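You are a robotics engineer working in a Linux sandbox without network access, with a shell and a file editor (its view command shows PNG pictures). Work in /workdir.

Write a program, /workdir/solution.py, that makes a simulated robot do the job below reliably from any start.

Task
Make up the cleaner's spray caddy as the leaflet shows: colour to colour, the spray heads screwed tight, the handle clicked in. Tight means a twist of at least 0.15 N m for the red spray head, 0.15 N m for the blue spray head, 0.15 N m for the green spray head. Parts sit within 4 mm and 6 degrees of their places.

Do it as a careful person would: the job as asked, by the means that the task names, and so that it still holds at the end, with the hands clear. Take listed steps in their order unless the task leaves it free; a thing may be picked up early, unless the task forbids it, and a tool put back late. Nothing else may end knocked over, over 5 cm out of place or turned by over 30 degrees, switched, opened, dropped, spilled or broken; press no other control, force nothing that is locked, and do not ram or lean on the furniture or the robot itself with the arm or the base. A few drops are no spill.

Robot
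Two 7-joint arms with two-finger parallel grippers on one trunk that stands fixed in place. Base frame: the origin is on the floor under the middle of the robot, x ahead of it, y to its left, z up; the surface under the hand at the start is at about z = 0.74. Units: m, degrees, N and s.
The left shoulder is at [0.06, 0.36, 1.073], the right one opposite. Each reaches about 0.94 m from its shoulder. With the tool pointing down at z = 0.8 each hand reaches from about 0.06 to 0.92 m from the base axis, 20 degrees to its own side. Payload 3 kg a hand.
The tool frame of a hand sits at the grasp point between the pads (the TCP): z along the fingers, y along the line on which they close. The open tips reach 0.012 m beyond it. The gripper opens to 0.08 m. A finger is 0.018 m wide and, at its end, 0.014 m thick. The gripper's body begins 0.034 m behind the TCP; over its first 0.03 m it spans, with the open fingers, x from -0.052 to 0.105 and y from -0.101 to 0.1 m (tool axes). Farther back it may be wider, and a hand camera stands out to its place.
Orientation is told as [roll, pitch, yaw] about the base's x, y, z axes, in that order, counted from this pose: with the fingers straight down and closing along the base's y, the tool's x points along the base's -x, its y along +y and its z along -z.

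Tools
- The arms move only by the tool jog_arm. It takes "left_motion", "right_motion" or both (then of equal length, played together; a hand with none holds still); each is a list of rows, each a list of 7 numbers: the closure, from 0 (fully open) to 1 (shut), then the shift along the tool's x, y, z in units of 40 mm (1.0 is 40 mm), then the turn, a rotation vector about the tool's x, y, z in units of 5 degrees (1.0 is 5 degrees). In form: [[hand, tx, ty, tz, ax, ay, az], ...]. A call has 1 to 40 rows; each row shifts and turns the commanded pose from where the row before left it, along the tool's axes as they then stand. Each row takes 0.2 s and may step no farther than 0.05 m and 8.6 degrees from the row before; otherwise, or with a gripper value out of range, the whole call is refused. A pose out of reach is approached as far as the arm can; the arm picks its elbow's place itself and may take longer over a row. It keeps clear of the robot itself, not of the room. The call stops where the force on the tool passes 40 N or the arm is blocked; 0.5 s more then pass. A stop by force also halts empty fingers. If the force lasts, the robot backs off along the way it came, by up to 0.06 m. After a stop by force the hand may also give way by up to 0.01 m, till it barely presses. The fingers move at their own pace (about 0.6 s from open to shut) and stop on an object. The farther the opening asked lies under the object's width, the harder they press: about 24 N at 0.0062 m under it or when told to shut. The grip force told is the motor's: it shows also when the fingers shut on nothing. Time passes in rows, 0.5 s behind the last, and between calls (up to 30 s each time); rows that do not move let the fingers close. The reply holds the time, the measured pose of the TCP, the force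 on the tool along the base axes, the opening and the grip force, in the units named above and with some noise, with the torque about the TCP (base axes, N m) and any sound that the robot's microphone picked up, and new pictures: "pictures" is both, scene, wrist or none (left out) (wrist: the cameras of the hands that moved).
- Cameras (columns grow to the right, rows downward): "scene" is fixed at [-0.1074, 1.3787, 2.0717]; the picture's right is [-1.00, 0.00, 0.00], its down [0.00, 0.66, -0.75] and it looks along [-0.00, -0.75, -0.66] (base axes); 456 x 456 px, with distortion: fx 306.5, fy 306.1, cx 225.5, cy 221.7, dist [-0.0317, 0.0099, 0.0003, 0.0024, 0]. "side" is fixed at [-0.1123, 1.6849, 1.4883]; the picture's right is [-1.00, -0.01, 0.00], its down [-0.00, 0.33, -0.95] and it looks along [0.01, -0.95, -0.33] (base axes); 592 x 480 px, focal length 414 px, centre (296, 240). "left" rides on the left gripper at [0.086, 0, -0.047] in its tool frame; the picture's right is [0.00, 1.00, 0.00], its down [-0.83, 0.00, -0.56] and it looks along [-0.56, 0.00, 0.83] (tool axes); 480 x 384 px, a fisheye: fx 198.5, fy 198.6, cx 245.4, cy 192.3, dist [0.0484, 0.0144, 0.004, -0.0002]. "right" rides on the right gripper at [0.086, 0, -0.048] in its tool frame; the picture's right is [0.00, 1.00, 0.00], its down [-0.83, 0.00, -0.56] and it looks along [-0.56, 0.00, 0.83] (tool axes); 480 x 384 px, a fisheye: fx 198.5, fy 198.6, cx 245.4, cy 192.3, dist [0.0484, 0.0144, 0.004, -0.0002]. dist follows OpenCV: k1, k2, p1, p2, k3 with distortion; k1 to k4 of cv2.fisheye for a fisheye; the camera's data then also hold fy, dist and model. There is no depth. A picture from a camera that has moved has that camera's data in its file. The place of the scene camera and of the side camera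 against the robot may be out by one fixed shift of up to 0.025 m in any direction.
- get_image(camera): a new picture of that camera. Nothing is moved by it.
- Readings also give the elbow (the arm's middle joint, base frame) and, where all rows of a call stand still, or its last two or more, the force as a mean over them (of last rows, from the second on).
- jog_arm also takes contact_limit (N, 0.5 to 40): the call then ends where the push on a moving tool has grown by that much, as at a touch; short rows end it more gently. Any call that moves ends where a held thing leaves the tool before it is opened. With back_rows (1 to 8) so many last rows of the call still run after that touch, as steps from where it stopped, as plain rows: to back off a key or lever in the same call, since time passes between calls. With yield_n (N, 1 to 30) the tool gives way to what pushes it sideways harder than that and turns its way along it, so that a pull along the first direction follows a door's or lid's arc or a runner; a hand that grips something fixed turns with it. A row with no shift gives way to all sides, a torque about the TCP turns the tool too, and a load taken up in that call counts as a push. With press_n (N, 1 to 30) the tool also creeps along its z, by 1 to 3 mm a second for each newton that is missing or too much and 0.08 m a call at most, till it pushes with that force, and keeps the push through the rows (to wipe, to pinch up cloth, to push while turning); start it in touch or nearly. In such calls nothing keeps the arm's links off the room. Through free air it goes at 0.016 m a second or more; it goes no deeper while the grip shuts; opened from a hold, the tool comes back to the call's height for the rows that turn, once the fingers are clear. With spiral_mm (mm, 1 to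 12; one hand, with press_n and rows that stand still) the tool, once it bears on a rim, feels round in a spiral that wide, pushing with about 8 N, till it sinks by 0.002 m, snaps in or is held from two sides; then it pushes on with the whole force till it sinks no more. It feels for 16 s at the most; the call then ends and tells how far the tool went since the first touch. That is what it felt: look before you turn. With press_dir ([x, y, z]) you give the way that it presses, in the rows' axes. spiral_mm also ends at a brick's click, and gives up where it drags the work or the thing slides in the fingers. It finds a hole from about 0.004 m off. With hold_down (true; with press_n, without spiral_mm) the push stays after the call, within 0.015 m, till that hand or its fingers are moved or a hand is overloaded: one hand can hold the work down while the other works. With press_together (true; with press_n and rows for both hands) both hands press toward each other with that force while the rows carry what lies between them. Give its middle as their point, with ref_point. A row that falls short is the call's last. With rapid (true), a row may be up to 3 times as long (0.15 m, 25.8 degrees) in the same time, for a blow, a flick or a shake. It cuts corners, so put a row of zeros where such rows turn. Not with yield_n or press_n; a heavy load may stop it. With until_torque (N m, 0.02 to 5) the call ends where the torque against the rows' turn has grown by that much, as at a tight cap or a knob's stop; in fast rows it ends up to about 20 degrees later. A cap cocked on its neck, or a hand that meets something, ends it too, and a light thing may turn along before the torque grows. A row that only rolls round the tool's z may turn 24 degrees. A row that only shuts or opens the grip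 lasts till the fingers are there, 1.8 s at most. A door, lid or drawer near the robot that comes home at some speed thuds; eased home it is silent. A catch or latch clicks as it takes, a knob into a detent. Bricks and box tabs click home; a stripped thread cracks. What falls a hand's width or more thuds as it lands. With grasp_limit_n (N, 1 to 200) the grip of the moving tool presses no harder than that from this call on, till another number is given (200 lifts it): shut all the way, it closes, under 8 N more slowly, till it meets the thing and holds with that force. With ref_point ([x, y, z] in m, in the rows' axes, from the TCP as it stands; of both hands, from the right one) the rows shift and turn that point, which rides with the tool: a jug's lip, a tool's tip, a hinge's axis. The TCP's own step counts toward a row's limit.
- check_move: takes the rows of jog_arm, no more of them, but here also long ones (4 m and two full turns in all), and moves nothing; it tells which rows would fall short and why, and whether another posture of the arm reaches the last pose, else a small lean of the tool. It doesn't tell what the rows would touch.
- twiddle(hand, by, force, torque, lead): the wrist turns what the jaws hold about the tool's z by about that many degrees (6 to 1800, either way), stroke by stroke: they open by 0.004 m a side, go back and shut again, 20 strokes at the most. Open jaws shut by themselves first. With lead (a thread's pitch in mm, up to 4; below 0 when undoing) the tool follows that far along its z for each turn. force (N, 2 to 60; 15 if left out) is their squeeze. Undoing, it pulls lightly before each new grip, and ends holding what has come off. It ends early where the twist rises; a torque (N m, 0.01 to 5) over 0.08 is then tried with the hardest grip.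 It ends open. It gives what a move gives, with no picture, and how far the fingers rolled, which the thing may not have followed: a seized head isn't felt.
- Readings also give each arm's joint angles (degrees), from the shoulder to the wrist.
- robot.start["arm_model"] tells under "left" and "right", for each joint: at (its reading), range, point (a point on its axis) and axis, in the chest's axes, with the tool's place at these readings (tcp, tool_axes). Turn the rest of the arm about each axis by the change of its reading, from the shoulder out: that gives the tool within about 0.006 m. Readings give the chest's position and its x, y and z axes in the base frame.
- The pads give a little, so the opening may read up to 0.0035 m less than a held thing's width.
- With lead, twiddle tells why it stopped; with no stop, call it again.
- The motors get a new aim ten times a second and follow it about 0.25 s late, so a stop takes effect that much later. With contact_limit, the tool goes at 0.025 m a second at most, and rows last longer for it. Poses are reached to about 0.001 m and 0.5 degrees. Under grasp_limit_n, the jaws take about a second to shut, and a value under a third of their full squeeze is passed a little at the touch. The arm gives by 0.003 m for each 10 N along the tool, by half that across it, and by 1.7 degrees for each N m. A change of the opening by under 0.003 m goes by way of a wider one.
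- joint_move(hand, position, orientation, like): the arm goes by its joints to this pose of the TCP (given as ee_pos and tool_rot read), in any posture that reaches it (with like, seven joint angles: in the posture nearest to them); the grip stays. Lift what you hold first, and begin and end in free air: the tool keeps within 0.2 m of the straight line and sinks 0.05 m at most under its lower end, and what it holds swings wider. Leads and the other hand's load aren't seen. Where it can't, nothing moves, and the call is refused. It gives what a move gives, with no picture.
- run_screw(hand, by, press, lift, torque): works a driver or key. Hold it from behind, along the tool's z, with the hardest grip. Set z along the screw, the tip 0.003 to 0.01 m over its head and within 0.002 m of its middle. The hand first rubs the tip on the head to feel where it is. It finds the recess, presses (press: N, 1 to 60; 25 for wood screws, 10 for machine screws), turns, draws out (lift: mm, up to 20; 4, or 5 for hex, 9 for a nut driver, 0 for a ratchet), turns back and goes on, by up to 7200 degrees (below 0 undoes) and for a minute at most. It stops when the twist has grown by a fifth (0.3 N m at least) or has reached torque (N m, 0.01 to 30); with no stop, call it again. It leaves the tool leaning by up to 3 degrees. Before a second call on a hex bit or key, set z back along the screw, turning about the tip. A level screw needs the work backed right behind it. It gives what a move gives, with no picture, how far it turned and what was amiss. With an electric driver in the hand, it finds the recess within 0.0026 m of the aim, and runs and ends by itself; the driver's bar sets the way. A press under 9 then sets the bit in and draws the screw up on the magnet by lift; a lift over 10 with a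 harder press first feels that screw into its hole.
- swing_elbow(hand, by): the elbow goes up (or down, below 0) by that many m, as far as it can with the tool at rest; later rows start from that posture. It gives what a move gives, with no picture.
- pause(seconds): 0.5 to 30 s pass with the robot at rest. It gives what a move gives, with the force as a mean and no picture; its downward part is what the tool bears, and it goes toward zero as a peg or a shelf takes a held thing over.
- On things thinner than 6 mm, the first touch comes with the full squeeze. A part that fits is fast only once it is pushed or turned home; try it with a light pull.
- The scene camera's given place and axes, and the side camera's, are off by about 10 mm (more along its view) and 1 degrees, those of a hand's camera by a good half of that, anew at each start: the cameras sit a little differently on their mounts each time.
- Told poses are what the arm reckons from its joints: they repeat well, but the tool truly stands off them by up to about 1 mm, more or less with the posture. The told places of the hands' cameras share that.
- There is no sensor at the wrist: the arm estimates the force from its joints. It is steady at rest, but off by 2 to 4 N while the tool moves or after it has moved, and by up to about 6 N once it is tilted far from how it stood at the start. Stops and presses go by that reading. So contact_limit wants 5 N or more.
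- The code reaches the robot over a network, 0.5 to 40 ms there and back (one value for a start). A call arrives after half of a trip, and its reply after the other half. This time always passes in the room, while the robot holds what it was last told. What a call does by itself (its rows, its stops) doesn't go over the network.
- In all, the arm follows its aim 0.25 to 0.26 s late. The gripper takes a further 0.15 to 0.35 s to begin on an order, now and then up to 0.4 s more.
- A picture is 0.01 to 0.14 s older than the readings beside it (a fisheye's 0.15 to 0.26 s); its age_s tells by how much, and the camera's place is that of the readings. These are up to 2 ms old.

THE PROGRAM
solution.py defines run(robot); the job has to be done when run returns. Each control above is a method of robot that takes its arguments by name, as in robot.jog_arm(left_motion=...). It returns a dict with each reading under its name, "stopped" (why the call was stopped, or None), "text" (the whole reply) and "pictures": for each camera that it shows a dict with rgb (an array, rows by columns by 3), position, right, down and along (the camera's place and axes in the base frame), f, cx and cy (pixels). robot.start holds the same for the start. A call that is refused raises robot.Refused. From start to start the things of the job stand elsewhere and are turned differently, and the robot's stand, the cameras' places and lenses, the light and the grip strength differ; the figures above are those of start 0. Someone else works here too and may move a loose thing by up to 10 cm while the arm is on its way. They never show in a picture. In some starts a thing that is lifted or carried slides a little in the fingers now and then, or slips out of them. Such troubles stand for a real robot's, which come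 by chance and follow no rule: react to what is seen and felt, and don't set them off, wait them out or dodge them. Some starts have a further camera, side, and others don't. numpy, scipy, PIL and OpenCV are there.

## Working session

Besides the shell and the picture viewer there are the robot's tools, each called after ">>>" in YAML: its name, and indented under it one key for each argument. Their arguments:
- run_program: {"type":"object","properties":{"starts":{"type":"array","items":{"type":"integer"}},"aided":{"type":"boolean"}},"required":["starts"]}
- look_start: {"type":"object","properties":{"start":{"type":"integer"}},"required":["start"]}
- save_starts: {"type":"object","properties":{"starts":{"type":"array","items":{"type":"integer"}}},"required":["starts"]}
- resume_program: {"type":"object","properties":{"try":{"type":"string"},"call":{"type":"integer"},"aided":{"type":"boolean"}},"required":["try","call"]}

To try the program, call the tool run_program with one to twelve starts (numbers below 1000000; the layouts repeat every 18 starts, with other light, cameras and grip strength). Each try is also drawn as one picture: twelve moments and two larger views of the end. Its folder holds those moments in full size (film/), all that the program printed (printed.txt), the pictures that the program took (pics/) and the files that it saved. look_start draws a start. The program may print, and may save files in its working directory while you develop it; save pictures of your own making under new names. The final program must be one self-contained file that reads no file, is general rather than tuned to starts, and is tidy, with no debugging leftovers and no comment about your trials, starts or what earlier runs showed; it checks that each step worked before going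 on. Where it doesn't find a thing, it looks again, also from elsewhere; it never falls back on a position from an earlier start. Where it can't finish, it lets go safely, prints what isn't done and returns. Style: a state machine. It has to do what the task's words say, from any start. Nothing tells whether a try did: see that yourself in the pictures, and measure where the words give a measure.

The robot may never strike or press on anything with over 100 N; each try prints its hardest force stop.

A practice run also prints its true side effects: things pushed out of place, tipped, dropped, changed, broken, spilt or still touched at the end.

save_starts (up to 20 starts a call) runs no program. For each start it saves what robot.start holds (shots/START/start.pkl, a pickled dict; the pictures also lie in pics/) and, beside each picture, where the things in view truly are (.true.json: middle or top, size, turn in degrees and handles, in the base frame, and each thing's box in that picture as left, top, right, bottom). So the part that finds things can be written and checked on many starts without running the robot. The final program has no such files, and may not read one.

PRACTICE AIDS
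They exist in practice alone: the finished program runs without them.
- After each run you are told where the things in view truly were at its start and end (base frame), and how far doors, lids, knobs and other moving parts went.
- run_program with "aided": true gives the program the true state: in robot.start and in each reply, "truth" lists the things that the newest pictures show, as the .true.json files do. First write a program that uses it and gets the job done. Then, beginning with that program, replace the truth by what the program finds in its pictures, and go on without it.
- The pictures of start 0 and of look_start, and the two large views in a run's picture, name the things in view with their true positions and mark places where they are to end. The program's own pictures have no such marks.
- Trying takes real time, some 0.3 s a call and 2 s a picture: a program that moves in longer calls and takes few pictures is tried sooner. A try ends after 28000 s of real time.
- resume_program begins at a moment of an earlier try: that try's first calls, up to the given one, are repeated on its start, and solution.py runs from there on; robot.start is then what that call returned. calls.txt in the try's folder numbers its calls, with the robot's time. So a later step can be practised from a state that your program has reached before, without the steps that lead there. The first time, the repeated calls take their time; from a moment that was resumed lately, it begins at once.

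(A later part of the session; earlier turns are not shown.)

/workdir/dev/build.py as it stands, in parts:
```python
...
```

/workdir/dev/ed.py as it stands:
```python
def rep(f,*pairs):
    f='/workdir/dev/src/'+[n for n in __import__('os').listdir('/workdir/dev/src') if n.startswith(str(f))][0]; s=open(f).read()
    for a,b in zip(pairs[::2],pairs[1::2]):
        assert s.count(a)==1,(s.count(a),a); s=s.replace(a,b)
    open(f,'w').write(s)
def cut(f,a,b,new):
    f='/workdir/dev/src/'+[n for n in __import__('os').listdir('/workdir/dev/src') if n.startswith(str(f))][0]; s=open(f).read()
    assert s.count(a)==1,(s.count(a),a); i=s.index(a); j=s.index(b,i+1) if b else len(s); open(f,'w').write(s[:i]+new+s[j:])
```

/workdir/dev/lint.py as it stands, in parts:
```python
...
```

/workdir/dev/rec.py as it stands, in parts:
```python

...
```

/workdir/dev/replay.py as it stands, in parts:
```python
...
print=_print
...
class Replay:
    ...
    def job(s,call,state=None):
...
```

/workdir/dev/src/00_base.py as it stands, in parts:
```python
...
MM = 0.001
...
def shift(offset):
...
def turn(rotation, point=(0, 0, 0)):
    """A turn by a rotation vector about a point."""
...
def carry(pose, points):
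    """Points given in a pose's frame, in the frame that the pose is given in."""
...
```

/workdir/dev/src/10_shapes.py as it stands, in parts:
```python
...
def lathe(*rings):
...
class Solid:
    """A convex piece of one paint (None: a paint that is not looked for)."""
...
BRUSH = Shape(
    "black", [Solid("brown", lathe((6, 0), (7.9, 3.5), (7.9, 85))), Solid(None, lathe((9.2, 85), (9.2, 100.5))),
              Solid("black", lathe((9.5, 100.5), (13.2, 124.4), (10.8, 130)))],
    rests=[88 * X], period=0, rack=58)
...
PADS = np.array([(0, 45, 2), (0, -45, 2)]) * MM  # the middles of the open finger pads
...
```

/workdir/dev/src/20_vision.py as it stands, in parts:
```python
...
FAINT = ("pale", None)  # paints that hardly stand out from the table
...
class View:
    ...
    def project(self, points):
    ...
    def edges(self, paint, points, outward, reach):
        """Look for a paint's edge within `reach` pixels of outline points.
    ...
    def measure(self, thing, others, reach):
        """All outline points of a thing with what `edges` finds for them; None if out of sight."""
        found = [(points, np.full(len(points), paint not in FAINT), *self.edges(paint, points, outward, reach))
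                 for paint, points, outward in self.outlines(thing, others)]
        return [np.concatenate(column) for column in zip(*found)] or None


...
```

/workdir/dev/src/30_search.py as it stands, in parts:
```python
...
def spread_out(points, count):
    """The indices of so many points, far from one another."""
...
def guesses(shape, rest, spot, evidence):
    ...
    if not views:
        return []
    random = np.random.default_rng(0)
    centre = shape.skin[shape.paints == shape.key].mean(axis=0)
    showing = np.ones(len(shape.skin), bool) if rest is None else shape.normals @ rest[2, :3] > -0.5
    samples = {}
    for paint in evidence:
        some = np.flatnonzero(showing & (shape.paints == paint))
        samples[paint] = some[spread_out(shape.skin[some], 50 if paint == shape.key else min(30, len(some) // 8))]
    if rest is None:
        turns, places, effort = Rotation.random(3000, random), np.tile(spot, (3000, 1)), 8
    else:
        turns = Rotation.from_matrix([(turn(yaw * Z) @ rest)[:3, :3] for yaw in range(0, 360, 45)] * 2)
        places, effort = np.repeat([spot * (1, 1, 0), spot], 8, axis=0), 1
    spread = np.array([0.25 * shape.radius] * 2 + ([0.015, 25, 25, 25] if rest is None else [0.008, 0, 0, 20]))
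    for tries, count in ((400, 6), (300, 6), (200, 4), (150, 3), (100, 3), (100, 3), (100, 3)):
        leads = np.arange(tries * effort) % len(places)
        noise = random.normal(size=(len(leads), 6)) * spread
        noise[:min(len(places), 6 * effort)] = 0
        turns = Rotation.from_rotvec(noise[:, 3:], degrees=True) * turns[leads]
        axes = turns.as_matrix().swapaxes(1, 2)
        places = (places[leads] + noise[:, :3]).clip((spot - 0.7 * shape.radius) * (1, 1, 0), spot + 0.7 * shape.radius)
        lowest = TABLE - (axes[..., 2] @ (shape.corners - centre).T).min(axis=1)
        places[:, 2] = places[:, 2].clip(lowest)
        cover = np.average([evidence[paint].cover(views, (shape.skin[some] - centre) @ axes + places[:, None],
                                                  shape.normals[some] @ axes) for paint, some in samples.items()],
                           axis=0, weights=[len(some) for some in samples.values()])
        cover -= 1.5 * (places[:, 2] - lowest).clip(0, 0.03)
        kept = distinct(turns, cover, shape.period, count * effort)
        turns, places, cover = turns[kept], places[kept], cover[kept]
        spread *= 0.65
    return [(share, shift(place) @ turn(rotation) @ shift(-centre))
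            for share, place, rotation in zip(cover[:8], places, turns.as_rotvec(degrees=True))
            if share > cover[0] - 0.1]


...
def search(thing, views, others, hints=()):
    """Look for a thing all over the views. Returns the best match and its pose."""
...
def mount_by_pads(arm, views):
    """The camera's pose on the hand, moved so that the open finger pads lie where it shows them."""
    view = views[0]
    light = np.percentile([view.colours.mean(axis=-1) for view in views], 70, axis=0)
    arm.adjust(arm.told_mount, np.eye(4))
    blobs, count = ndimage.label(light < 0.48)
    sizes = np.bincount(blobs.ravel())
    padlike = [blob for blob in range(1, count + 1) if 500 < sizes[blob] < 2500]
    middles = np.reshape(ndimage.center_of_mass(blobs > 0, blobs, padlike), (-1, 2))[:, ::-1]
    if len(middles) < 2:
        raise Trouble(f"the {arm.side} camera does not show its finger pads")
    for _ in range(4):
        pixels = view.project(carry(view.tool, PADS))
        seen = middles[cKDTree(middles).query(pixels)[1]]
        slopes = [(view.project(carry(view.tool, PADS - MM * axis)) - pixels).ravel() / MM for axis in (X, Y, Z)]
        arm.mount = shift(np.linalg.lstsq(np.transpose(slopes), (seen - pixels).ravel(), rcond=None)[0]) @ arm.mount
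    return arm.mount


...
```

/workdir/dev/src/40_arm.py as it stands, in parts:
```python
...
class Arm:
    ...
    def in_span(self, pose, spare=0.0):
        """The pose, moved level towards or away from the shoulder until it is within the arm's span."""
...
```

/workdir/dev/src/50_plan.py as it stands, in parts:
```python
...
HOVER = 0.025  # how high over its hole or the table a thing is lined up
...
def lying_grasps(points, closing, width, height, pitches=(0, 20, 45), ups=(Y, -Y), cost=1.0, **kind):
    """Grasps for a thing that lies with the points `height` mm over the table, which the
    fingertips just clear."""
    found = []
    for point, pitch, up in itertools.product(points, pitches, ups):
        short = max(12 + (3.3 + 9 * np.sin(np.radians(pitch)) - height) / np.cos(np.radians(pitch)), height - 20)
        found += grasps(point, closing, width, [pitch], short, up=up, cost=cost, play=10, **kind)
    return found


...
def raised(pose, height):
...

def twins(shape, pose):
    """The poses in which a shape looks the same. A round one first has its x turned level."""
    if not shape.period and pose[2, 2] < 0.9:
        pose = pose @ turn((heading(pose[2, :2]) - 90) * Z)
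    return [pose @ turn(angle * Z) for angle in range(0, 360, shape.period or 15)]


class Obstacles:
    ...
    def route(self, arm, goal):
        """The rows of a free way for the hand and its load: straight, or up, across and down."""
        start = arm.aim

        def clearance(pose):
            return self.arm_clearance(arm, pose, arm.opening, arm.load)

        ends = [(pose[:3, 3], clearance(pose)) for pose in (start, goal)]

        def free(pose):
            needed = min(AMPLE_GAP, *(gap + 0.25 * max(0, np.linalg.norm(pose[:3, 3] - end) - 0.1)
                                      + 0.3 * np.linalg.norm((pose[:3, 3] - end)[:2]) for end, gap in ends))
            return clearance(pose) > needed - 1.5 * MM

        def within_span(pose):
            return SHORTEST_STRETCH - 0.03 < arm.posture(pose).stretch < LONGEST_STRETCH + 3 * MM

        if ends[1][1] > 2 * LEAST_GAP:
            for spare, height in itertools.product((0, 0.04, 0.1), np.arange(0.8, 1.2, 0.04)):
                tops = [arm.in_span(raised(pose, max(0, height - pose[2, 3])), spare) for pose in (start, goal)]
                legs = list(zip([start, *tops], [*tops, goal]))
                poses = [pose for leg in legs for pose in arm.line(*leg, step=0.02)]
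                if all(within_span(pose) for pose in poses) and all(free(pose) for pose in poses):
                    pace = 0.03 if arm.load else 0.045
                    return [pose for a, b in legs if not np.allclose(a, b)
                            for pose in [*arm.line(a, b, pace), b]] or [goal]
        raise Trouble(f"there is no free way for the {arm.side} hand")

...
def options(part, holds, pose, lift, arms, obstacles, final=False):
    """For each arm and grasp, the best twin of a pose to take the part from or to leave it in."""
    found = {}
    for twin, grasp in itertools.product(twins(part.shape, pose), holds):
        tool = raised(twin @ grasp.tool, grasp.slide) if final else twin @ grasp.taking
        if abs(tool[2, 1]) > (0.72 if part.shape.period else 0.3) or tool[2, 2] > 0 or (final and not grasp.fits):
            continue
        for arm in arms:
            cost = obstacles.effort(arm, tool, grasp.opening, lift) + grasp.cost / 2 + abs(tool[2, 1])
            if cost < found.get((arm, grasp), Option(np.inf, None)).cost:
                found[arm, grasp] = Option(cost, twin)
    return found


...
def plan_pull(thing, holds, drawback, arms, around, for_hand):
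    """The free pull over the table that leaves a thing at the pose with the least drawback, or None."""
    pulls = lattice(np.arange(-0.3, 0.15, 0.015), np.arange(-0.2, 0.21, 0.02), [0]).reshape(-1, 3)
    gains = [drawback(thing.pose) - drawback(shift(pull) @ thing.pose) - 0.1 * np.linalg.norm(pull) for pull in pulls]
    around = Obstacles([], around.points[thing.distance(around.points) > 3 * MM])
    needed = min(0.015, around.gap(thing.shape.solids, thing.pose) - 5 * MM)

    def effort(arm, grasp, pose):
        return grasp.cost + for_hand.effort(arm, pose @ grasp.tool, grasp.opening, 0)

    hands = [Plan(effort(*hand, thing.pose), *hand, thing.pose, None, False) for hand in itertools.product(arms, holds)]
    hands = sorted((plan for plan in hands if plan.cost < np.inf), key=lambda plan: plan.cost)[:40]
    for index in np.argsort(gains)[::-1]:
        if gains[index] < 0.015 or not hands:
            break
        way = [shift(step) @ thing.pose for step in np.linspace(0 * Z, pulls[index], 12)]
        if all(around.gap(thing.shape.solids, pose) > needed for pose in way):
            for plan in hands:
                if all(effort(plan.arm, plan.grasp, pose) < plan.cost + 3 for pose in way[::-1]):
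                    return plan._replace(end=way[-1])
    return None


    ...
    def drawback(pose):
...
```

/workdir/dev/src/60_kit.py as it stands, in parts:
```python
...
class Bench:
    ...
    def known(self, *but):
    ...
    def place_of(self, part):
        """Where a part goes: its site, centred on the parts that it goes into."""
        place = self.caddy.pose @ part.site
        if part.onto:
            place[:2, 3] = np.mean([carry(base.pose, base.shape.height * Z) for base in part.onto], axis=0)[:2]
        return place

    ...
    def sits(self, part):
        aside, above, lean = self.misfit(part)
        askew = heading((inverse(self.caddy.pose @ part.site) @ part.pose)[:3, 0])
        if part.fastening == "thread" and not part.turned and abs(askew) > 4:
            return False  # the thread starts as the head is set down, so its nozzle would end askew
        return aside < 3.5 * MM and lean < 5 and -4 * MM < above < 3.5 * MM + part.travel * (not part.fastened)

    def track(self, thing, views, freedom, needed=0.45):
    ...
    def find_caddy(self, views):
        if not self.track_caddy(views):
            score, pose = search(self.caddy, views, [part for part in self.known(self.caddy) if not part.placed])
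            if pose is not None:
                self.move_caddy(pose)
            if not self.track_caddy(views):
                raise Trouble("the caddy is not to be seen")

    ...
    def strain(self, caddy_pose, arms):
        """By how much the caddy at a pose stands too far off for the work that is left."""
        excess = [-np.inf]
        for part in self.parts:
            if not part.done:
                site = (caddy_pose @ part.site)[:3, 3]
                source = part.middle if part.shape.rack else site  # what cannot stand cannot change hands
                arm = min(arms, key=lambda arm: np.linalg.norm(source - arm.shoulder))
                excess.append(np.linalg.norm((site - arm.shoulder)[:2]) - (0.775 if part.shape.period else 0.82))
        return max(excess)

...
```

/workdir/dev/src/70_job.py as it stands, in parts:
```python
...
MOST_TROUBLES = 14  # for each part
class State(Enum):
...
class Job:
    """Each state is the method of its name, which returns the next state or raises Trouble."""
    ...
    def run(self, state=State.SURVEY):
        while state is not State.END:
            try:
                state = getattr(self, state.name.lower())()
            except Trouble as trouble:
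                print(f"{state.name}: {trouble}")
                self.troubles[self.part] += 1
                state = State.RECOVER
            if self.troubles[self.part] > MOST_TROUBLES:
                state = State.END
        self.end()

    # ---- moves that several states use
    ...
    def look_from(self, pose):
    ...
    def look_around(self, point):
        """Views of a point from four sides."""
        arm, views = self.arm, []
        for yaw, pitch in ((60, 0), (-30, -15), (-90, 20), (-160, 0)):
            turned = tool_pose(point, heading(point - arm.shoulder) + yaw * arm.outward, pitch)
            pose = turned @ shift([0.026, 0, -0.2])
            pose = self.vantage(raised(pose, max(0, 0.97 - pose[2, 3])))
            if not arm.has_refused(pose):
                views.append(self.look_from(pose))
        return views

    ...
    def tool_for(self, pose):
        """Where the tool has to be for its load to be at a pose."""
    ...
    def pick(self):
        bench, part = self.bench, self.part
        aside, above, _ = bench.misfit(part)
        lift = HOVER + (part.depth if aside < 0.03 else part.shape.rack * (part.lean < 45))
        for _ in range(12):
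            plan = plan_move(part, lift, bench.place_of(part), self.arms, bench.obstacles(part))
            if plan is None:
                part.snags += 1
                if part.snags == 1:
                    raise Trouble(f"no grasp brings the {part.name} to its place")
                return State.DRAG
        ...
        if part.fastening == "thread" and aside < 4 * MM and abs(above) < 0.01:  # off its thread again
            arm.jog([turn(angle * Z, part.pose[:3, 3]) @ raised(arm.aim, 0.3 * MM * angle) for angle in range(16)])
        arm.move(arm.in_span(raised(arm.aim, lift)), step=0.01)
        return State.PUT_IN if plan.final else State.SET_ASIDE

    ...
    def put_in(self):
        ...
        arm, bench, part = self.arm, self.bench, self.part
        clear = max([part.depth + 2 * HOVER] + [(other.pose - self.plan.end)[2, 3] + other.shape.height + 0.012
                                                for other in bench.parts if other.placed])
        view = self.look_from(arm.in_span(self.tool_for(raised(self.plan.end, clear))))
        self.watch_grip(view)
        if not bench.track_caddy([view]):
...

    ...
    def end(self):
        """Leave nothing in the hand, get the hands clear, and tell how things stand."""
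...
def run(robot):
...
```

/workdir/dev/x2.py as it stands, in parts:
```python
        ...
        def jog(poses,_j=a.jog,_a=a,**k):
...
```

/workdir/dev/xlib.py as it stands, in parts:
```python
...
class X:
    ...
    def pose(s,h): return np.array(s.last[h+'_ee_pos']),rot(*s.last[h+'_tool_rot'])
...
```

```bash
cd /workdir/dev; cat > /tmp/e.py <<'E'
from ed import *
rep(10,'(7.9, 85))), Solid(None, lathe((9.2, 85)','(7.9, 85))),\n              Solid(None, lathe((9.2, 85)')
rep(20,'''found = [(points, np.full(len(points), paint not in FAINT), *self.edges(paint, points, outward, reach))''','''found = [(points, np.full(len(points), paint not in FAINT),
                  *self.edges(paint, points, outward, reach))''')
rep(30,'''        samples[paint] = some[spread_out(shape.skin[some], 50 if paint == shape.key else min(30, len(some) // 8))]
''','''        count = 50 if paint == shape.key else min(30, len(some) // 8)
        samples[paint] = some[spread_out(shape.skin[some], count)]
''','''    spread = np.array([0.25 * shape.radius] * 2 + ([0.015, 25, 25, 25] if rest is None else [0.008, 0, 0, 20]))
''','''    spread = np.r_[[0.25 * shape.radius] * 2, [0.015, 25, 25, 25] if rest is None else [0.008, 0, 0, 20]]
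    bounds = (spot - 0.7 * shape.radius) * (1, 1, 0), spot + 0.7 * shape.radius
''','.clip((spot - 0.7 * shape.radius) * (1, 1, 0), spot + 0.7 * shape.radius)','.clip(*bounds)',
'''        cover = np.average([evidence[paint].cover(views, (shape.skin[some] - centre) @ axes + places[:, None],
                                                  shape.normals[some] @ axes) for paint, some in samples.items()],
                           axis=0, weights=[len(some) for some in samples.values()])
''','''        covers = [evidence[paint].cover(views, (shape.skin[some] - centre) @ axes + places[:, None],
                                        shape.normals[some] @ axes) for paint, some in samples.items()]
        cover = np.average(covers, axis=0, weights=[len(some) for some in samples.values()])
''','''        slopes = [(view.project(carry(view.tool, PADS - MM * axis)) - pixels).ravel() / MM for axis in (X, Y, Z)]
        arm.mount = shift(np.linalg.lstsq(np.transpose(slopes), (seen - pixels).ravel(), rcond=None)[0]) @ arm.mount
''','''        slopes = np.transpose([(view.project(carry(view.tool, PADS - MM * axis)) - pixels).ravel() / MM
                               for axis in (X, Y, Z)])
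        arm.mount = shift(np.linalg.lstsq(slopes, (seen - pixels).ravel(), rcond=None)[0]) @ arm.mount
''')
rep(50,'''        short = max(12 + (3.3 + 9 * np.sin(np.radians(pitch)) - height) / np.cos(np.radians(pitch)), height - 20)
''','''        angle = np.radians(pitch)
        short = max(12 + (3.3 + 9 * np.sin(angle) - height) / np.cos(angle), height - 20)
''','''                tops = [arm.in_span(raised(pose, max(0, height - pose[2, 3])), spare) for pose in (start, goal)]
''','''                tops = [arm.in_span(raised_to(pose, height), spare) for pose in (start, goal)]
''','''def twins(shape, pose):''','''def raised_to(pose, level):
    return raised(pose, max(0, level - pose[2, 3]))


def twins(shape, pose):''',
'''    found = {}
    for twin, grasp in''','''    found, steepest = {}, 0.72 if part.shape.period else 0.3  # the slope of the line on which the jaws close
    for twin, grasp in''','''> (0.72 if part.shape.period else 0.3) or tool''','''> steepest or tool''',
'''    gains = [drawback(thing.pose) - drawback(shift(pull) @ thing.pose) - 0.1 * np.linalg.norm(pull) for pull in pulls]
''','''    gains = [drawback(thing.pose) - drawback(shift(pull) @ thing.pose) - 0.1 * np.linalg.norm(pull)
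             for pull in pulls]
''','''thing.pose, None, False) for hand in itertools.product(arms, holds)]''','''thing.pose, None, False)
             for hand in itertools.product(arms, holds)]''')
rep(60,'''            place[:2, 3] = np.mean([carry(base.pose, base.shape.height * Z) for base in part.onto], axis=0)[:2]
''','''            tops = [carry(base.pose, base.shape.height * Z) for base in part.onto]
            place[:2, 3] = np.mean(tops, axis=0)[:2]
''','''        return aside < 3.5 * MM and lean < 5 and -4 * MM < above < 3.5 * MM + part.travel * (not part.fastened)
''','''        highest = 3.5 * MM + part.travel * (not part.fastened)
        return aside < 3.5 * MM and lean < 5 and -4 * MM < above < highest
''','''            score, pose = search(self.caddy, views, [part for part in self.known(self.caddy) if not part.placed])
''','''            _, pose = search(self.caddy, views, [part for part in self.known(self.caddy) if not part.placed])
''','''                excess.append(np.linalg.norm((site - arm.shoulder)[:2]) - (0.775 if part.shape.period else 0.82))
''','''                farthest = 0.775 if part.shape.period else 0.82
                excess.append(np.linalg.norm((site - arm.shoulder)[:2]) - farthest)
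''')
rep(70,'''            arm.jog([turn(angle * Z, part.pose[:3, 3]) @ raised(arm.aim, 0.3 * MM * angle) for angle in range(16)])
''','''            arm.jog([turn(angle * Z, part.pose[:3, 3]) @ raised(arm.aim, 0.3 * MM * angle)
                     for angle in range(16)])
''','''        clear = max([part.depth + 2 * HOVER] + [(other.pose - self.plan.end)[2, 3] + other.shape.height + 0.012
                                                for other in bench.parts if other.placed])
        view = self.look_from(arm.in_span(self.tool_for(raised(self.plan.end, clear))))
''','''        top = max((other.pose[2, 3] + other.shape.height for other in bench.parts if other.placed), default=0)
        clear = raised_to(raised(self.plan.end, part.depth + 2 * HOVER), top + 0.012)
        view = self.look_from(arm.in_span(self.tool_for(clear)))
''','raised(pose, max(0, 0.97 - pose[2, 3]))','raised_to(pose, 0.97)',
'''        while state is not State.END:
            try:
                state = getattr(self, state.name.lower())()
            except Trouble as trouble:
                print(f"{state.name}: {trouble}")
                self.troubles[self.part] += 1
                state = State.RECOVER
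            if self.troubles[self.part] > MOST_TROUBLES:
                state = State.END
        self.end()
''','''        try:
            while state is not State.END and self.troubles[self.part] <= MOST_TROUBLES:
                state = self.step(state)
        finally:
            self.end()

    def step(self, state):
        try:
            return getattr(self, state.name.lower())()
        except Trouble as trouble:
            print(f"{state.name}: {trouble}")
            self.troubles[self.part] += 1
            return State.RECOVER
''')
E
PYTHONPATH=. python3 /tmp/e.py; awk 'length>110{print FILENAME":"FNR": "$0}' src/*.py; cd ..; python3 dev/build.py final; python3 dev/lint.py; cp -r dev/src /tmp/src028; python3 dev/build.py dev; cd dev; cat > t10.py <<'E'
from replay import *
R=Replay('027_start61'); j=R.job(42,'pick'); R.stop=70
j.end=lambda:0
try: j.run(State.PICK)
except Done as e: print('done',e)
R=Replay('027_start61'); j=Job(R); R.stop=42; j.end=lambda:0
try: j.run()
except Done as e: print('done',e, [p.pose is not None for p in j.bench.parts])
E
OMP_NUM_THREADS=1 python3 t10.py
```

```text
unused []
The red bottle is in.
done (71, 'jog_arm')
done (43, 'check_move') [True, True, True, True, True, True, True, True, True, True, True, True]
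```

>>> run_program:
  starts: [64,65,66,67,68,69,70,71,72,73,74,75]
  aided: true

```text
start 64: the program ran to its end; ended at 1072 s after 547 calls; force stops 0; side effects: none; picture: runs/028_start64/film.png
truly, at the start (base frame, m): spray caddy middle [0.625, -0.024, 0.761], turned 177.0 degrees; red label bottle middle [0.686, 0.119, 0.806], turned 46.0 degrees; red refill middle [0.723, -0.175, 0.803], turned -90.0 degrees; blue label bottle middle [0.85, 0.437, 0.806], turned 4.0 degrees; blue refill middle [0.593, -0.175, 0.803], turned -90.0 degrees; green label bottle middle [0.519, 0.26, 0.806], turned -131.0 degrees; green refill middle [0.658, -0.175, 0.803], turned -90.0 degrees; keyboard brush middle [0.788, -0.175, 0.81], turned -90.0 degrees; small yellow squeegee middle [0.8, -0.26, 0.801], turned 0.0 degrees; red spray head middle [0.514, 0.143, 0.769], turned -106.0 degrees; blue spray head middle [0.776, 0.215, 0.769], turned 45.0 degrees; green spray head middle [0.641, 0.411, 0.769], turned -49.0 degrees; black carrying handle middle [0.645, -0.26, 0.817], turned 0.0 degrees; thumb nut middle [0.625, 0.49, 0.748], turned 90.0 degrees; thumb nut middle [0.685, 0.49, 0.748], turned 90.0 degrees; white charger middle [0.64, 0.57, 0.775], turned 0.0 degrees
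truly, at the end (base frame, m): spray caddy middle [0.625, -0.024, 0.761], turned 177.0 degrees; red label bottle middle [0.737, 0.011, 0.812], turned -3.0 degrees; red refill middle [0.738, 0.011, 0.837], turned -76.0 degrees; blue label bottle middle [0.627, 0.017, 0.812], turned -3.0 degrees; blue refill middle [0.628, 0.016, 0.837], turned 158.0 degrees; green label bottle middle [0.517, 0.023, 0.812], turned 177.0 degrees; green refill middle [0.658, -0.175, 0.803], turned -90.0 degrees; keyboard brush middle [0.788, -0.175, 0.81], turned -90.0 degrees; small yellow squeegee middle [0.8, -0.26, 0.801], turned 0.0 degrees; red spray head middle [0.514, 0.143, 0.769], turned -106.0 degrees; blue spray head middle [0.776, 0.215, 0.769], turned 45.0 degrees; green spray head middle [0.641, 0.411, 0.769], turned -49.0 degrees; black carrying handle middle [0.645, -0.26, 0.817], turned 0.0 degrees; white charger middle [0.64, 0.57, 0.775], turned 0.0 degrees; thumb nut middle [0.625, 0.49, 0.748], turned 90.0 degrees
PICK: the green refill is no longer where it was
PICK: the green refill is no longer where it was
PICK: the green refill is no longer where it was
PICK: the green refill is no longer where it was
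PICK: the green refill is no longer where it was
PICK: the green refill is no longer where it was
PICK: the green refill is no longer where it was
PICK: the green refill is no longer where it was
Not done: green refill, red spray head, blue spray head, green spray head, handle, squeegee, brush.
 dev cap

start 65: the program ran to its end; ended at 1061 s after 522 calls; force stops 0; side effects: none; picture: runs/028_start65/film.png
truly, at the start (base frame, m): spray caddy middle [0.575, 0.04, 0.761], turned -165.0 degrees; red label bottle middle [0.813, 0.105, 0.806], turned 89.0 degrees; red refill middle [0.722, -0.225, 0.803], turned -90.0 degrees; blue label bottle middle [0.672, 0.233, 0.806], turned 17.0 degrees; blue refill middle [0.592, -0.225, 0.803], turned -90.0 degrees; green label bottle middle [0.475, 0.205, 0.806], turned 107.0 degrees; green refill middle [0.658, -0.225, 0.803], turned -90.0 degrees; keyboard brush middle [0.787, -0.225, 0.81], turned -90.0 degrees; small yellow squeegee middle [0.8, -0.31, 0.801], turned 0.0 degrees; red spray head middle [0.834, 0.389, 0.769], turned -71.0 degrees; blue spray head middle [0.79, 0.231, 0.755], turned 110.0 degrees; green spray head middle [0.934, 0.269, 0.769], turned -4.0 degrees; black carrying handle middle [0.645, -0.31, 0.817], turned 0.0 degrees; thumb nut middle [0.625, 0.44, 0.748], turned 90.0 degrees; white charger middle [0.64, 0.52, 0.775], turned 0.0 degrees; thumb nut middle [0.685, 0.44, 0.748], turned 90.0 degrees
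truly, at the end (base frame, m): spray caddy middle [0.575, 0.04, 0.761], turned -165.0 degrees; red label bottle middle [0.671, 0.107, 0.812], turned 104.0 degrees; red refill middle [0.672, 0.108, 0.837], turned -48.0 degrees; blue label bottle middle [0.565, 0.079, 0.812], turned 103.0 degrees; blue refill middle [0.565, 0.08, 0.837], turned 66.0 degrees; green label bottle middle [0.458, 0.051, 0.812], turned -167.0 degrees; keyboard brush middle [0.696, 0.012, 0.811], turned 140.0 degrees; small yellow squeegee middle [0.494, -0.041, 0.802], turned 15.0 degrees; red spray head middle [0.668, 0.121, 0.894], turned -166.0 degrees; blue spray head middle [0.561, 0.093, 0.894], turned -164.0 degrees; green spray head middle [0.455, 0.065, 0.894], turned -165.0 degrees; black carrying handle middle [0.581, 0.018, 0.824], turned 14.0 degrees; white charger middle [0.64, 0.52, 0.775], turned 0.0 degrees; thumb nut middle [0.625, 0.44, 0.748], turned 90.0 degrees
The caddy is made up.

start 66: the program ran to its end; ended at 1626 s after 913 calls; force stops 0; side effects: none; picture: runs/028_start66/film.png
truly, at the start (base frame, m): spray caddy middle [0.602, -0.111, 0.761], turned -4.0 degrees; red label bottle middle [0.446, 0.038, 0.806], turned -23.0 degrees; red refill middle [0.773, -0.275, 0.803], turned -90.0 degrees; blue label bottle middle [0.845, 0.163, 0.806], turned 156.0 degrees; blue refill middle [0.643, -0.275, 0.803], turned -90.0 degrees; green label bottle middle [0.695, 0.042, 0.806], turned -45.0 degrees; green refill middle [0.708, -0.275, 0.803], turned -90.0 degrees; keyboard brush middle [0.838, -0.275, 0.81], turned -90.0 degrees; small yellow squeegee middle [0.85, -0.36, 0.801], turned 0.0 degrees; red spray head middle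 [0.643, 0.173, 0.769], turned 123.0 degrees; blue spray head middle [0.745, 0.347, 0.755], turned -86.0 degrees; green spray head middle [0.895, 0.34, 0.755], turned 49.0 degrees; black carrying handle middle [0.695, -0.36, 0.817], turned 0.0 degrees; thumb nut middle [0.675, 0.39, 0.748], turned 90.0 degrees
truly, at the end (base frame, m): spray caddy middle [0.602, -0.111, 0.761], turned -4.0 degrees; red label bottle middle [0.49, -0.145, 0.812], turned -5.0 degrees; red refill middle [0.489, -0.145, 0.837], turned -170.0 degrees; blue label bottle middle [0.599, -0.152, 0.812], turned 175.0 degrees; blue refill middle [0.599, -0.152, 0.837], turned -42.0 degrees; green label bottle middle [0.709, -0.16, 0.812], turned 85.0 degrees; green refill middle [0.709, -0.161, 0.837], turned 74.0 degrees; keyboard brush middle [0.496, -0.046, 0.811], turned -82.0 degrees; small yellow squeegee middle [0.706, -0.062, 0.802], turned 176.0 degrees; red spray head middle [0.489, -0.158, 0.894], turned -2.0 degrees; blue spray head middle [0.598, -0.166, 0.894], turned -6.0 degrees; green spray head middle [0.709, -0.174, 0.894], turned -2.0 degrees; black carrying handle middle [0.604, -0.088, 0.824], turned -4.0 degrees
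PUT_IN: the green spray head no longer sits in the fingers as it should
PUT_IN: the green spray head has slipped out of the fingers
PUT_IN: the squeegee does not go in
PUT_IN: the squeegee does not go in
The caddy is made up.

start 67: the program ran to its end; ended at 936 s after 458 calls; force stops 0; side effects: none; picture: runs/028_start67/film.png
truly, at the start (base frame, m): spray caddy middle [0.613, -0.14, 0.761], turned -93.0 degrees; red label bottle middle [0.762, -0.189, 0.806], turned 135.0 degrees; red refill middle [0.672, -0.375, 0.803], turned -90.0 degrees; blue label bottle middle [0.442, -0.022, 0.806], turned 147.0 degrees; blue refill middle [0.542, -0.375, 0.803], turned -90.0 degrees; green label bottle middle [0.476, -0.127, 0.806], turned -147.0 degrees; green refill middle [0.608, -0.375, 0.803], turned -90.0 degrees; keyboard brush middle [0.737, -0.375, 0.81], turned -90.0 degrees; small yellow squeegee middle [0.75, -0.46, 0.801], turned 0.0 degrees; red spray head middle [0.432, 0.211, 0.769], turned 63.0 degrees; blue spray head middle [0.797, 0.203, 0.769], turned 69.0 degrees; green spray head middle [0.41, 0.09, 0.769], turned -25.0 degrees; black carrying handle middle [0.595, -0.46, 0.817], turned 0.0 degrees
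truly, at the end (base frame, m): spray caddy middle [0.613, -0.14, 0.761], turned -93.0 degrees; red label bottle middle [0.578, -0.028, 0.812], turned -94.0 degrees; red refill middle [0.578, -0.028, 0.837], turned -112.0 degrees; blue label bottle middle [0.572, -0.138, 0.812], turned 86.0 degrees; blue refill middle [0.572, -0.138, 0.837], turned 11.0 degrees; green label bottle middle [0.567, -0.248, 0.812], turned -94.0 degrees; green refill middle [0.567, -0.247, 0.837], turned 5.0 degrees; keyboard brush middle [0.675, -0.032, 0.811], turned 13.0 degrees; small yellow squeegee middle [0.666, -0.242, 0.802], turned 87.0 degrees; red spray head middle [0.564, -0.028, 0.894], turned -90.0 degrees; blue spray head middle [0.559, -0.137, 0.894], turned -92.0 degrees; green spray head middle [0.553, -0.247, 0.894], turned -92.0 degrees; black carrying handle middle [0.636, -0.141, 0.824], turned 87.0 degrees; white charger middle [0.59, 0.37, 0.775], turned 0.0 degrees; socket trough middle [0.58, 0.62, 0.766], turned -90.0 degrees
The caddy is made up.

start 68: the program ran to its end; ended at 1404 s after 688 calls; force stops 0; side effects: none; picture: runs/028_start68/film.png
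truly, at the start (base frame, m): spray caddy middle [0.62, -0.093, 0.761], turned -180.0 degrees; red label bottle middle [0.431, 0.208, 0.806], turned 135.0 degrees; red refill middle [0.723, -0.225, 0.803], turned -90.0 degrees; blue label bottle middle [0.795, 0.213, 0.806], turned -25.0 degrees; blue refill middle [0.593, -0.225, 0.803], turned -90.0 degrees; green label bottle middle [0.639, 0.171, 0.806], turned 18.0 degrees; green refill middle [0.658, -0.225, 0.803], turned -90.0 degrees; keyboard brush middle [0.788, -0.225, 0.81], turned -90.0 degrees; small yellow squeegee middle [0.8, -0.31, 0.801], turned 0.0 degrees; red spray head middle [0.774, 0.393, 0.755], turned 99.0 degrees; blue spray head middle [0.74, 0.066, 0.769], turned 134.0 degrees; green spray head middle [0.867, 0.384, 0.769], turned -81.0 degrees; black carrying handle middle [0.645, -0.31, 0.817], turned 0.0 degrees; thumb nut middle [0.625, 0.44, 0.748], turned 90.0 degrees; thumb nut middle [0.685, 0.44, 0.748], turned 90.0 degrees; white charger middle [0.64, 0.52, 0.775], turned 0.0 degrees
truly, at the end (base frame, m): spray caddy middle [0.62, -0.093, 0.761], turned 180.0 degrees; red label bottle middle [0.73, -0.052, 0.812], turned 178.0 degrees; red refill middle [0.729, -0.052, 0.837], turned -33.0 degrees; blue label bottle middle [0.62, -0.052, 0.812], turned -2.0 degrees; green label bottle middle [0.51, -0.052, 0.812], turned -2.0 degrees; keyboard brush middle [0.73, -0.15, 0.811], turned 126.0 degrees; small yellow squeegee middle [0.519, -0.15, 0.802], turned 0.0 degrees; red spray head middle [0.729, -0.038, 0.894], turned -179.0 degrees; blue spray head middle [0.62, -0.038, 0.894], turned -180.0 degrees; green spray head middle [0.509, -0.038, 0.894], turned -179.0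 degrees; black carrying handle middle [0.62, -0.116, 0.824], turned 0.0 degrees; white charger middle [0.64, 0.52, 0.775], turned 0.0 degrees; thumb nut middle [0.625, 0.44, 0.748], turned 90.0 degrees
PICK: no grasp brings the red spray head to its place
PUT_IN: the red spray head no longer sits in the fingers as it should
PICK: the blue spray head is no longer where it was
The caddy is made up.

start 69: the program ran to its end; ended at 1027 s after 510 calls; force stops 0; side effects: none; picture: runs/028_start69/film.png
truly, at the start (base frame, m): spray caddy middle [0.796, -0.106, 0.761], turned 104.0 degrees; red label bottle middle [0.613, 0.132, 0.806], turned -152.0 degrees; red refill middle [0.773, -0.325, 0.803], turned -90.0 degrees; blue label bottle middle [0.792, 0.144, 0.806], turned -111.0 degrees; blue refill middle [0.643, -0.325, 0.803], turned -90.0 degrees; green label bottle middle [0.571, -0.012, 0.806], turned 156.0 degrees; green refill middle [0.708, -0.325, 0.803], turned -90.0 degrees; keyboard brush middle [0.838, -0.325, 0.81], turned -90.0 degrees; small yellow squeegee middle [0.85, -0.41, 0.801], turned 0.0 degrees; red spray head middle [0.578, 0.219, 0.769], turned 106.0 degrees; blue spray head middle [0.791, 0.283, 0.769], turned -89.0 degrees; green spray head middle [0.923, 0.158, 0.769], turned 86.0 degrees; black carrying handle middle [0.695, -0.41, 0.817], turned 0.0 degrees; thumb nut middle [0.675, 0.34, 0.748], turned 90.0 degrees; thumb nut middle [0.735, 0.34, 0.748], turned 90.0 degrees; white charger middle [0.69, 0.42, 0.775], turned 0.0 degrees
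truly, at the end (base frame, m): spray caddy middle [0.721, -0.086, 0.761], turned 104.0 degrees; red label bottle middle [0.788, -0.183, 0.812], turned -167.0 degrees; red refill middle [0.788, -0.182, 0.837], turned -121.0 degrees; blue label bottle middle [0.761, -0.076, 0.812], turned -77.0 degrees; blue refill middle [0.76, -0.077, 0.837], turned -180.0 degrees; green label bottle middle [0.734, 0.03, 0.812], turned 103.0 degrees; green refill middle [0.734, 0.03, 0.837], turned 14.0 degrees; keyboard brush middle [0.693, -0.207, 0.811], turned -8.0 degrees; small yellow squeegee middle [0.642, -0.003, 0.802], turned -76.0 degrees; red spray head middle [0.801, -0.181, 0.894], turned 100.0 degrees; blue spray head middle [0.774, -0.072, 0.894], turned 108.0 degrees; green spray head middle [0.747, 0.034, 0.894], turned 104.0 degrees; black carrying handle middle [0.699, -0.092, 0.824], turned 104.0 degrees
The caddy is made up.

start 70: the program ran to its end; ended at 1358 s after 698 calls; force stops 0; side effects: none; picture: runs/028_start70/film.png
truly, at the start (base frame, m): spray caddy middle [0.515, -0.061, 0.761], turned 168.0 degrees; red label bottle middle [0.603, 0.22, 0.806], turned 173.0 degrees; red refill middle [0.723, -0.225, 0.803], turned -90.0 degrees; blue label bottle middle [0.854, 0.342, 0.806], turned -56.0 degrees; blue refill middle [0.593, -0.225, 0.803], turned -90.0 degrees; green label bottle middle [0.6, 0.131, 0.806], turned 79.0 degrees; green refill middle [0.658, -0.225, 0.803], turned -90.0 degrees; keyboard brush middle [0.788, -0.225, 0.81], turned -90.0 degrees; small yellow squeegee middle [0.8, -0.31, 0.801], turned 0.0 degrees; red spray head middle [0.525, 0.369, 0.769], turned 110.0 degrees; blue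 spray head middle [0.785, 0.044, 0.769], turned 69.0 degrees; green spray head middle [0.727, 0.37, 0.769], turned -99.0 degrees; black carrying handle middle [0.645, -0.31, 0.817], turned 0.0 degrees; thumb nut middle [0.625, 0.44, 0.748], turned 90.0 degrees; thumb nut middle [0.685, 0.44, 0.748], turned 90.0 degrees; white charger middle [0.64, 0.52, 0.775], turned 0.0 degrees
truly, at the end (base frame, m): spray caddy middle [0.515, -0.061, 0.761], turned 168.0 degrees; red label bottle middle [0.631, -0.044, 0.812], turned 76.0 degrees; red refill middle [0.63, -0.044, 0.837], turned 143.0 degrees; blue label bottle middle [0.523, -0.021, 0.812], turned -104.0 degrees; blue refill middle [0.523, -0.02, 0.837], turned -22.0 degrees; green label bottle middle [0.416, 0.002, 0.812], turned 166.0 degrees; green refill middle [0.416, 0.003, 0.837], turned -149.0 degrees; keyboard brush middle [0.611, -0.14, 0.811], turned -139.0 degrees; small yellow squeegee middle [0.406, -0.096, 0.802], turned -12.0 degrees; red spray head middle [0.634, -0.03, 0.894], turned 167.0 degrees; blue spray head middle [0.526, -0.007, 0.894], turned 168.0 degrees; green spray head middle [0.418, 0.016, 0.894], turned 170.0 degrees; black carrying handle middle [0.51, -0.083, 0.824], turned -12.0 degrees; white charger middle [0.64, 0.52, 0.775], turned 0.0 degrees; thumb nut middle [0.625, 0.44, 0.748], turned 90.0 degrees
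PUT_IN: the blue spray head has slipped out of the fingers
PICK: the brush has slipped out of the fingers
The caddy is made up.

start 71: the program ran to its end; ended at 1225 s after 593 calls; force stops 0; side effects: none; picture: runs/028_start71/film.png
truly, at the start (base frame, m): spray caddy middle [0.653, -0.031, 0.761], turned -83.0 degrees; red label bottle middle [0.49, 0.072, 0.806], turned 144.0 degrees; red refill middle [0.723, -0.225, 0.803], turned -90.0 degrees; blue label bottle middle [0.781, 0.222, 0.806], turned -97.0 degrees; blue refill middle [0.593, -0.225, 0.803], turned -90.0 degrees; green label bottle middle [0.544, 0.209, 0.806], turned -12.0 degrees; green refill middle [0.658, -0.225, 0.803], turned -90.0 degrees; keyboard brush middle [0.788, -0.225, 0.81], turned -90.0 degrees; small yellow squeegee middle [0.8, -0.31, 0.801], turned 0.0 degrees; red spray head middle [0.699, 0.382, 0.769], turned 66.0 degrees; blue spray head middle [0.648, 0.197, 0.769], turned -126.0 degrees; green spray head middle [0.787, -0.018, 0.769], turned 175.0 degrees; black carrying handle middle [0.645, -0.31, 0.817], turned 0.0 degrees; thumb nut middle [0.625, 0.44, 0.748], turned 90.0 degrees; thumb nut middle [0.685, 0.44, 0.748], turned 90.0 degrees; white charger middle [0.64, 0.52, 0.775], turned 0.0 degrees
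truly, at the end (base frame, m): spray caddy middle [0.653, -0.031, 0.761], turned -83.0 degrees; red label bottle middle [0.6, 0.074, 0.812], turned 95.0 degrees; red refill middle [0.599, 0.074, 0.837], turned -41.0 degrees; blue label bottle middle [0.613, -0.036, 0.812], turned -85.0 degrees; blue refill middle [0.613, -0.036, 0.837], turned -39.0 degrees; green label bottle middle [0.626, -0.145, 0.812], turned 5.0 degrees; green refill middle [0.626, -0.146, 0.837], turned -55.0 degrees; keyboard brush middle [0.697, 0.086, 0.811], turned -162.0 degrees; small yellow squeegee middle [0.722, -0.124, 0.802], turned 97.0 degrees; red spray head middle [0.586, 0.072, 0.894], turned -83.0 degrees; blue spray head middle [0.599, -0.038, 0.894], turned -80.0 degrees; green spray head middle [0.612, -0.146, 0.894], turned -83.0 degrees; black carrying handle middle [0.676, -0.028, 0.824], turned 97.0 degrees; white charger middle [0.64, 0.52, 0.775], turned 0.0 degrees; thumb nut middle [0.625, 0.44, 0.748], turned 90.0 degrees
PUT_IN: the blue spray head has slipped out of the fingers
The caddy is made up.

start 72: the program ran to its end; ended at 1223 s after 610 calls; force stops 0; side effects: none; picture: runs/028_start72/film.png
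truly, at the start (base frame, m): spray caddy middle [0.602, -0.114, 0.761], turned 166.0 degrees; red label bottle middle [0.651, 0.174, 0.806], turned -76.0 degrees; red refill middle [0.722, -0.275, 0.803], turned -90.0 degrees; blue label bottle middle [0.732, 0.082, 0.806], turned -176.0 degrees; blue refill middle [0.592, -0.275, 0.803], turned -90.0 degrees; green label bottle middle [0.473, 0.135, 0.806], turned 98.0 degrees; green refill middle [0.658, -0.275, 0.803], turned -90.0 degrees; keyboard brush middle [0.788, -0.275, 0.81], turned -90.0 degrees; small yellow squeegee middle [0.8, -0.36, 0.801], turned 0.0 degrees; red spray head middle [0.82, 0.185, 0.769], turned 79.0 degrees; blue spray head middle [0.755, 0.334, 0.769], turned 66.0 degrees; green spray head middle [0.816, 0.05, 0.769], turned -101.0 degrees; black carrying handle middle [0.645, -0.36, 0.817], turned 0.0 degrees; thumb nut middle [0.625, 0.39, 0.748], turned 90.0 degrees; thumb nut middle [0.685, 0.39, 0.748], turned 90.0 degrees; white charger middle [0.64, 0.47, 0.775], turned 0.0 degrees
truly, at the end (base frame, m): spray caddy middle [0.602, -0.114, 0.761], turned 166.0 degrees; red label bottle middle [0.719, -0.101, 0.812], turned -106.0 degrees; red refill middle [0.719, -0.101, 0.837], turned 169.0 degrees; blue label bottle middle [0.612, -0.074, 0.812], turned -106.0 degrees; blue refill middle [0.612, -0.075, 0.837], turned 48.0 degrees; green label bottle middle [0.506, -0.047, 0.812], turned 164.0 degrees; green refill middle [0.505, -0.047, 0.837], turned -45.0 degrees; keyboard brush middle [0.695, -0.196, 0.811], turned -121.0 degrees; small yellow squeegee middle [0.492, -0.144, 0.802], turned -14.0 degrees; red spray head middle [0.723, -0.088, 0.894], turned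 165.0 degrees; blue spray head middle [0.616, -0.061, 0.894], turned 165.0 degrees; green spray head middle [0.509, -0.034, 0.894], turned 165.0 degrees; black carrying handle middle [0.597, -0.136, 0.824], turned -14.0 degrees; white charger middle [0.64, 0.47, 0.775], turned 0.0 degrees
PICK: the green spray head is no longer where it was
The caddy is made up.

start 73: the program ran to its end; ended at 1014 s after 496 calls; force stops 0; side effects: none; picture: runs/028_start73/film.png
truly, at the start (base frame, m): spray caddy middle [0.536, 0.05, 0.761], turned 47.0 degrees; red label bottle middle [0.658, 0.281, 0.806], turned 75.0 degrees; red refill middle [0.722, -0.175, 0.803], turned -90.0 degrees; blue label bottle middle [0.769, 0.206, 0.806], turned -170.0 degrees; blue refill middle [0.592, -0.175, 0.803], turned -90.0 degrees; green label bottle middle [0.523, 0.368, 0.806], turned 27.0 degrees; green refill middle [0.658, -0.175, 0.803], turned -90.0 degrees; keyboard brush middle [0.787, -0.175, 0.81], turned -90.0 degrees; small yellow squeegee middle [0.8, -0.26, 0.801], turned 0.0 degrees; red spray head middle [0.674, 0.423, 0.769], turned 70.0 degrees; blue spray head middle [0.797, 0.437, 0.769], turned -91.0 degrees; green spray head middle [0.791, 0.088, 0.769], turned -8.0 degrees; black carrying handle middle [0.645, -0.26, 0.817], turned 0.0 degrees; thumb nut middle [0.625, 0.49, 0.748], turned 90.0 degrees; white charger middle [0.64, 0.57, 0.775], turned 0.0 degrees; thumb nut middle [0.685, 0.49, 0.748], turned 90.0 degrees
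truly, at the end (base frame, m): spray caddy middle [0.536, 0.05, 0.761], turned 47.0 degrees; red label bottle middle [0.49, -0.058, 0.812], turned 45.0 degrees; red refill middle [0.491, -0.058, 0.837], turned -97.0 degrees; blue label bottle middle [0.565, 0.022, 0.812], turned 45.0 degrees; blue refill middle [0.565, 0.022, 0.837], turned -61.0 degrees; green label bottle middle [0.641, 0.102, 0.812], turned -135.0 degrees; green refill middle [0.641, 0.102, 0.837], turned -28.0 degrees; keyboard brush middle [0.419, 0.009, 0.811], turned 33.0 degrees; small yellow squeegee middle [0.562, 0.162, 0.802], turned 47.0 degrees; red spray head middle [0.5, -0.068, 0.894], turned 48.0 degrees; blue spray head middle [0.575, 0.012, 0.894], turned 46.0 degrees; green spray head middle [0.651, 0.093, 0.894], turned 48.0 degrees; black carrying handle middle [0.519, 0.066, 0.824], turned 47.0 degrees; white charger middle [0.64, 0.57, 0.775], turned 0.0 degrees; thumb nut middle [0.625, 0.49, 0.748], turned 90.0 degrees
PUT_IN: the caddy is no longer where it was
PUT_IN: the caddy is no longer where it was
The caddy is made up.

start 74: the program ran to its end; ended at 1067 s after 533 calls; force stops 0; side effects: none; picture: runs/028_start74/film.png
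truly, at the start (base frame, m): spray caddy middle [0.545, 0.039, 0.761], turned -163.0 degrees; red label bottle middle [0.656, 0.216, 0.806], turned -18.0 degrees; red refill middle [0.673, -0.175, 0.803], turned -90.0 degrees; blue label bottle middle [0.753, 0.248, 0.806], turned -46.0 degrees; blue refill middle [0.543, -0.175, 0.803], turned -90.0 degrees; green label bottle middle [0.425, 0.218, 0.806], turned -56.0 degrees; green refill middle [0.608, -0.175, 0.803], turned -90.0 degrees; keyboard brush middle [0.738, -0.175, 0.81], turned -90.0 degrees; small yellow squeegee middle [0.75, -0.26, 0.801], turned 0.0 degrees; red spray head middle [0.909, 0.305, 0.769], turned -85.0 degrees; blue spray head middle [0.697, 0.291, 0.755], turned 140.0 degrees; green spray head middle [0.528, 0.256, 0.769], turned 104.0 degrees; black carrying handle middle [0.595, -0.26, 0.817], turned 0.0 degrees; thumb nut middle [0.575, 0.49, 0.748], turned 90.0 degrees; thumb nut middle [0.635, 0.49, 0.748], turned 90.0 degrees; yellow network insert middle [0.695, 0.49, 0.755], turned -90.0 degrees
truly, at the end (base frame, m): spray caddy middle [0.545, 0.039, 0.761], turned -163.0 degrees; red label bottle middle [0.639, 0.111, 0.812], turned -164.0 degrees; red refill middle [0.638, 0.111, 0.837], turned -111.0 degrees; blue label bottle middle [0.533, 0.078, 0.812], turned 16.0 degrees; blue refill middle [0.533, 0.079, 0.837], turned 69.0 degrees; green label bottle middle [0.428, 0.046, 0.812], turned -164.0 degrees; green refill middle [0.428, 0.045, 0.837], turned 31.0 degrees; keyboard brush middle [0.668, 0.017, 0.811], turned 131.0 degrees; small yellow squeegee middle [0.467, -0.045, 0.802], turned 17.0 degrees; red spray head middle [0.634, 0.124, 0.894],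 turned -162.0 degrees; blue spray head middle [0.529, 0.092, 0.894], turned -162.0 degrees; green spray head middle [0.424, 0.059, 0.894], turned -164.0 degrees; black carrying handle middle [0.552, 0.017, 0.824], turned 17.0 degrees; white charger middle [0.59, 0.57, 0.775], turned 0.0 degrees; thumb nut middle [0.575, 0.49, 0.748], turned 90.0 degrees; black charger middle [0.665, 0.57, 0.78], turned 0.0 degrees
The caddy is made up.

start 75: the program ran to its end; ended at 1450 s after 696 calls; force stops 0; side effects: none; picture: runs/028_start75/film.png
truly, at the start (base frame, m): spray caddy middle [0.684, -0.02, 0.761], turned -91.0 degrees; red label bottle middle [0.603, 0.207, 0.806], turned -165.0 degrees; red refill middle [0.723, -0.225, 0.803], turned -90.0 degrees; blue label bottle middle [0.814, 0.025, 0.806], turned 102.0 degrees; blue refill middle [0.593, -0.225, 0.803], turned -90.0 degrees; green label bottle middle [0.482, 0.062, 0.806], turned -19.0 degrees; green refill middle [0.658, -0.225, 0.803], turned -90.0 degrees; keyboard brush middle [0.788, -0.225, 0.81], turned -90.0 degrees; small yellow squeegee middle [0.8, -0.31, 0.801], turned 0.0 degrees; red spray head middle [0.501, 0.33, 0.769], turned 163.0 degrees; blue spray head middle [0.513, 0.225, 0.769], turned 7.0 degrees; green spray head middle [0.723, 0.203, 0.769], turned 81.0 degrees; black carrying handle middle [0.645, -0.31, 0.817], turned 0.0 degrees; thumb nut middle [0.625, 0.44, 0.748], turned 90.0 degrees; thumb nut middle [0.685, 0.44, 0.748], turned 90.0 degrees; yellow network insert middle [0.745, 0.44, 0.755], turned -90.0 degrees
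truly, at the end (base frame, m): spray caddy middle [0.684, -0.02, 0.761], turned -91.0 degrees; red label bottle middle [0.645, 0.091, 0.812], turned 177.0 degrees; red refill middle [0.645, 0.091, 0.837], turned -161.0 degrees; blue label bottle middle [0.643, -0.019, 0.812], turned 177.0 degrees; blue refill middle [0.643, -0.018, 0.837], turned 85.0 degrees; green label bottle middle [0.641, -0.129, 0.812], turned 87.0 degrees; green refill middle [0.64, -0.129, 0.837], turned 94.0 degrees; keyboard brush middle [0.743, 0.089, 0.811], turned -74.0 degrees; small yellow squeegee middle [0.739, -0.121, 0.802], turned 89.0 degrees; red spray head middle [0.631, 0.091, 0.894], turned -89.0 degrees; blue spray head middle [0.629, -0.019, 0.894], turned -91.0 degrees; green spray head middle [0.627, -0.129, 0.894], turned -92.0 degrees; black carrying handle middle [0.707, -0.02, 0.824], turned 89.0 degrees; white charger middle [0.64, 0.52, 0.775], turned 0.0 degrees; thumb nut middle [0.625, 0.44, 0.748], turned 90.0 degrees
PUT_IN: the blue spray head has slipped out of the fingers
PUT_IN: the green spray head has slipped out of the fingers
SET_ASIDE: there is no free way for the left hand
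The caddy is made up.
```

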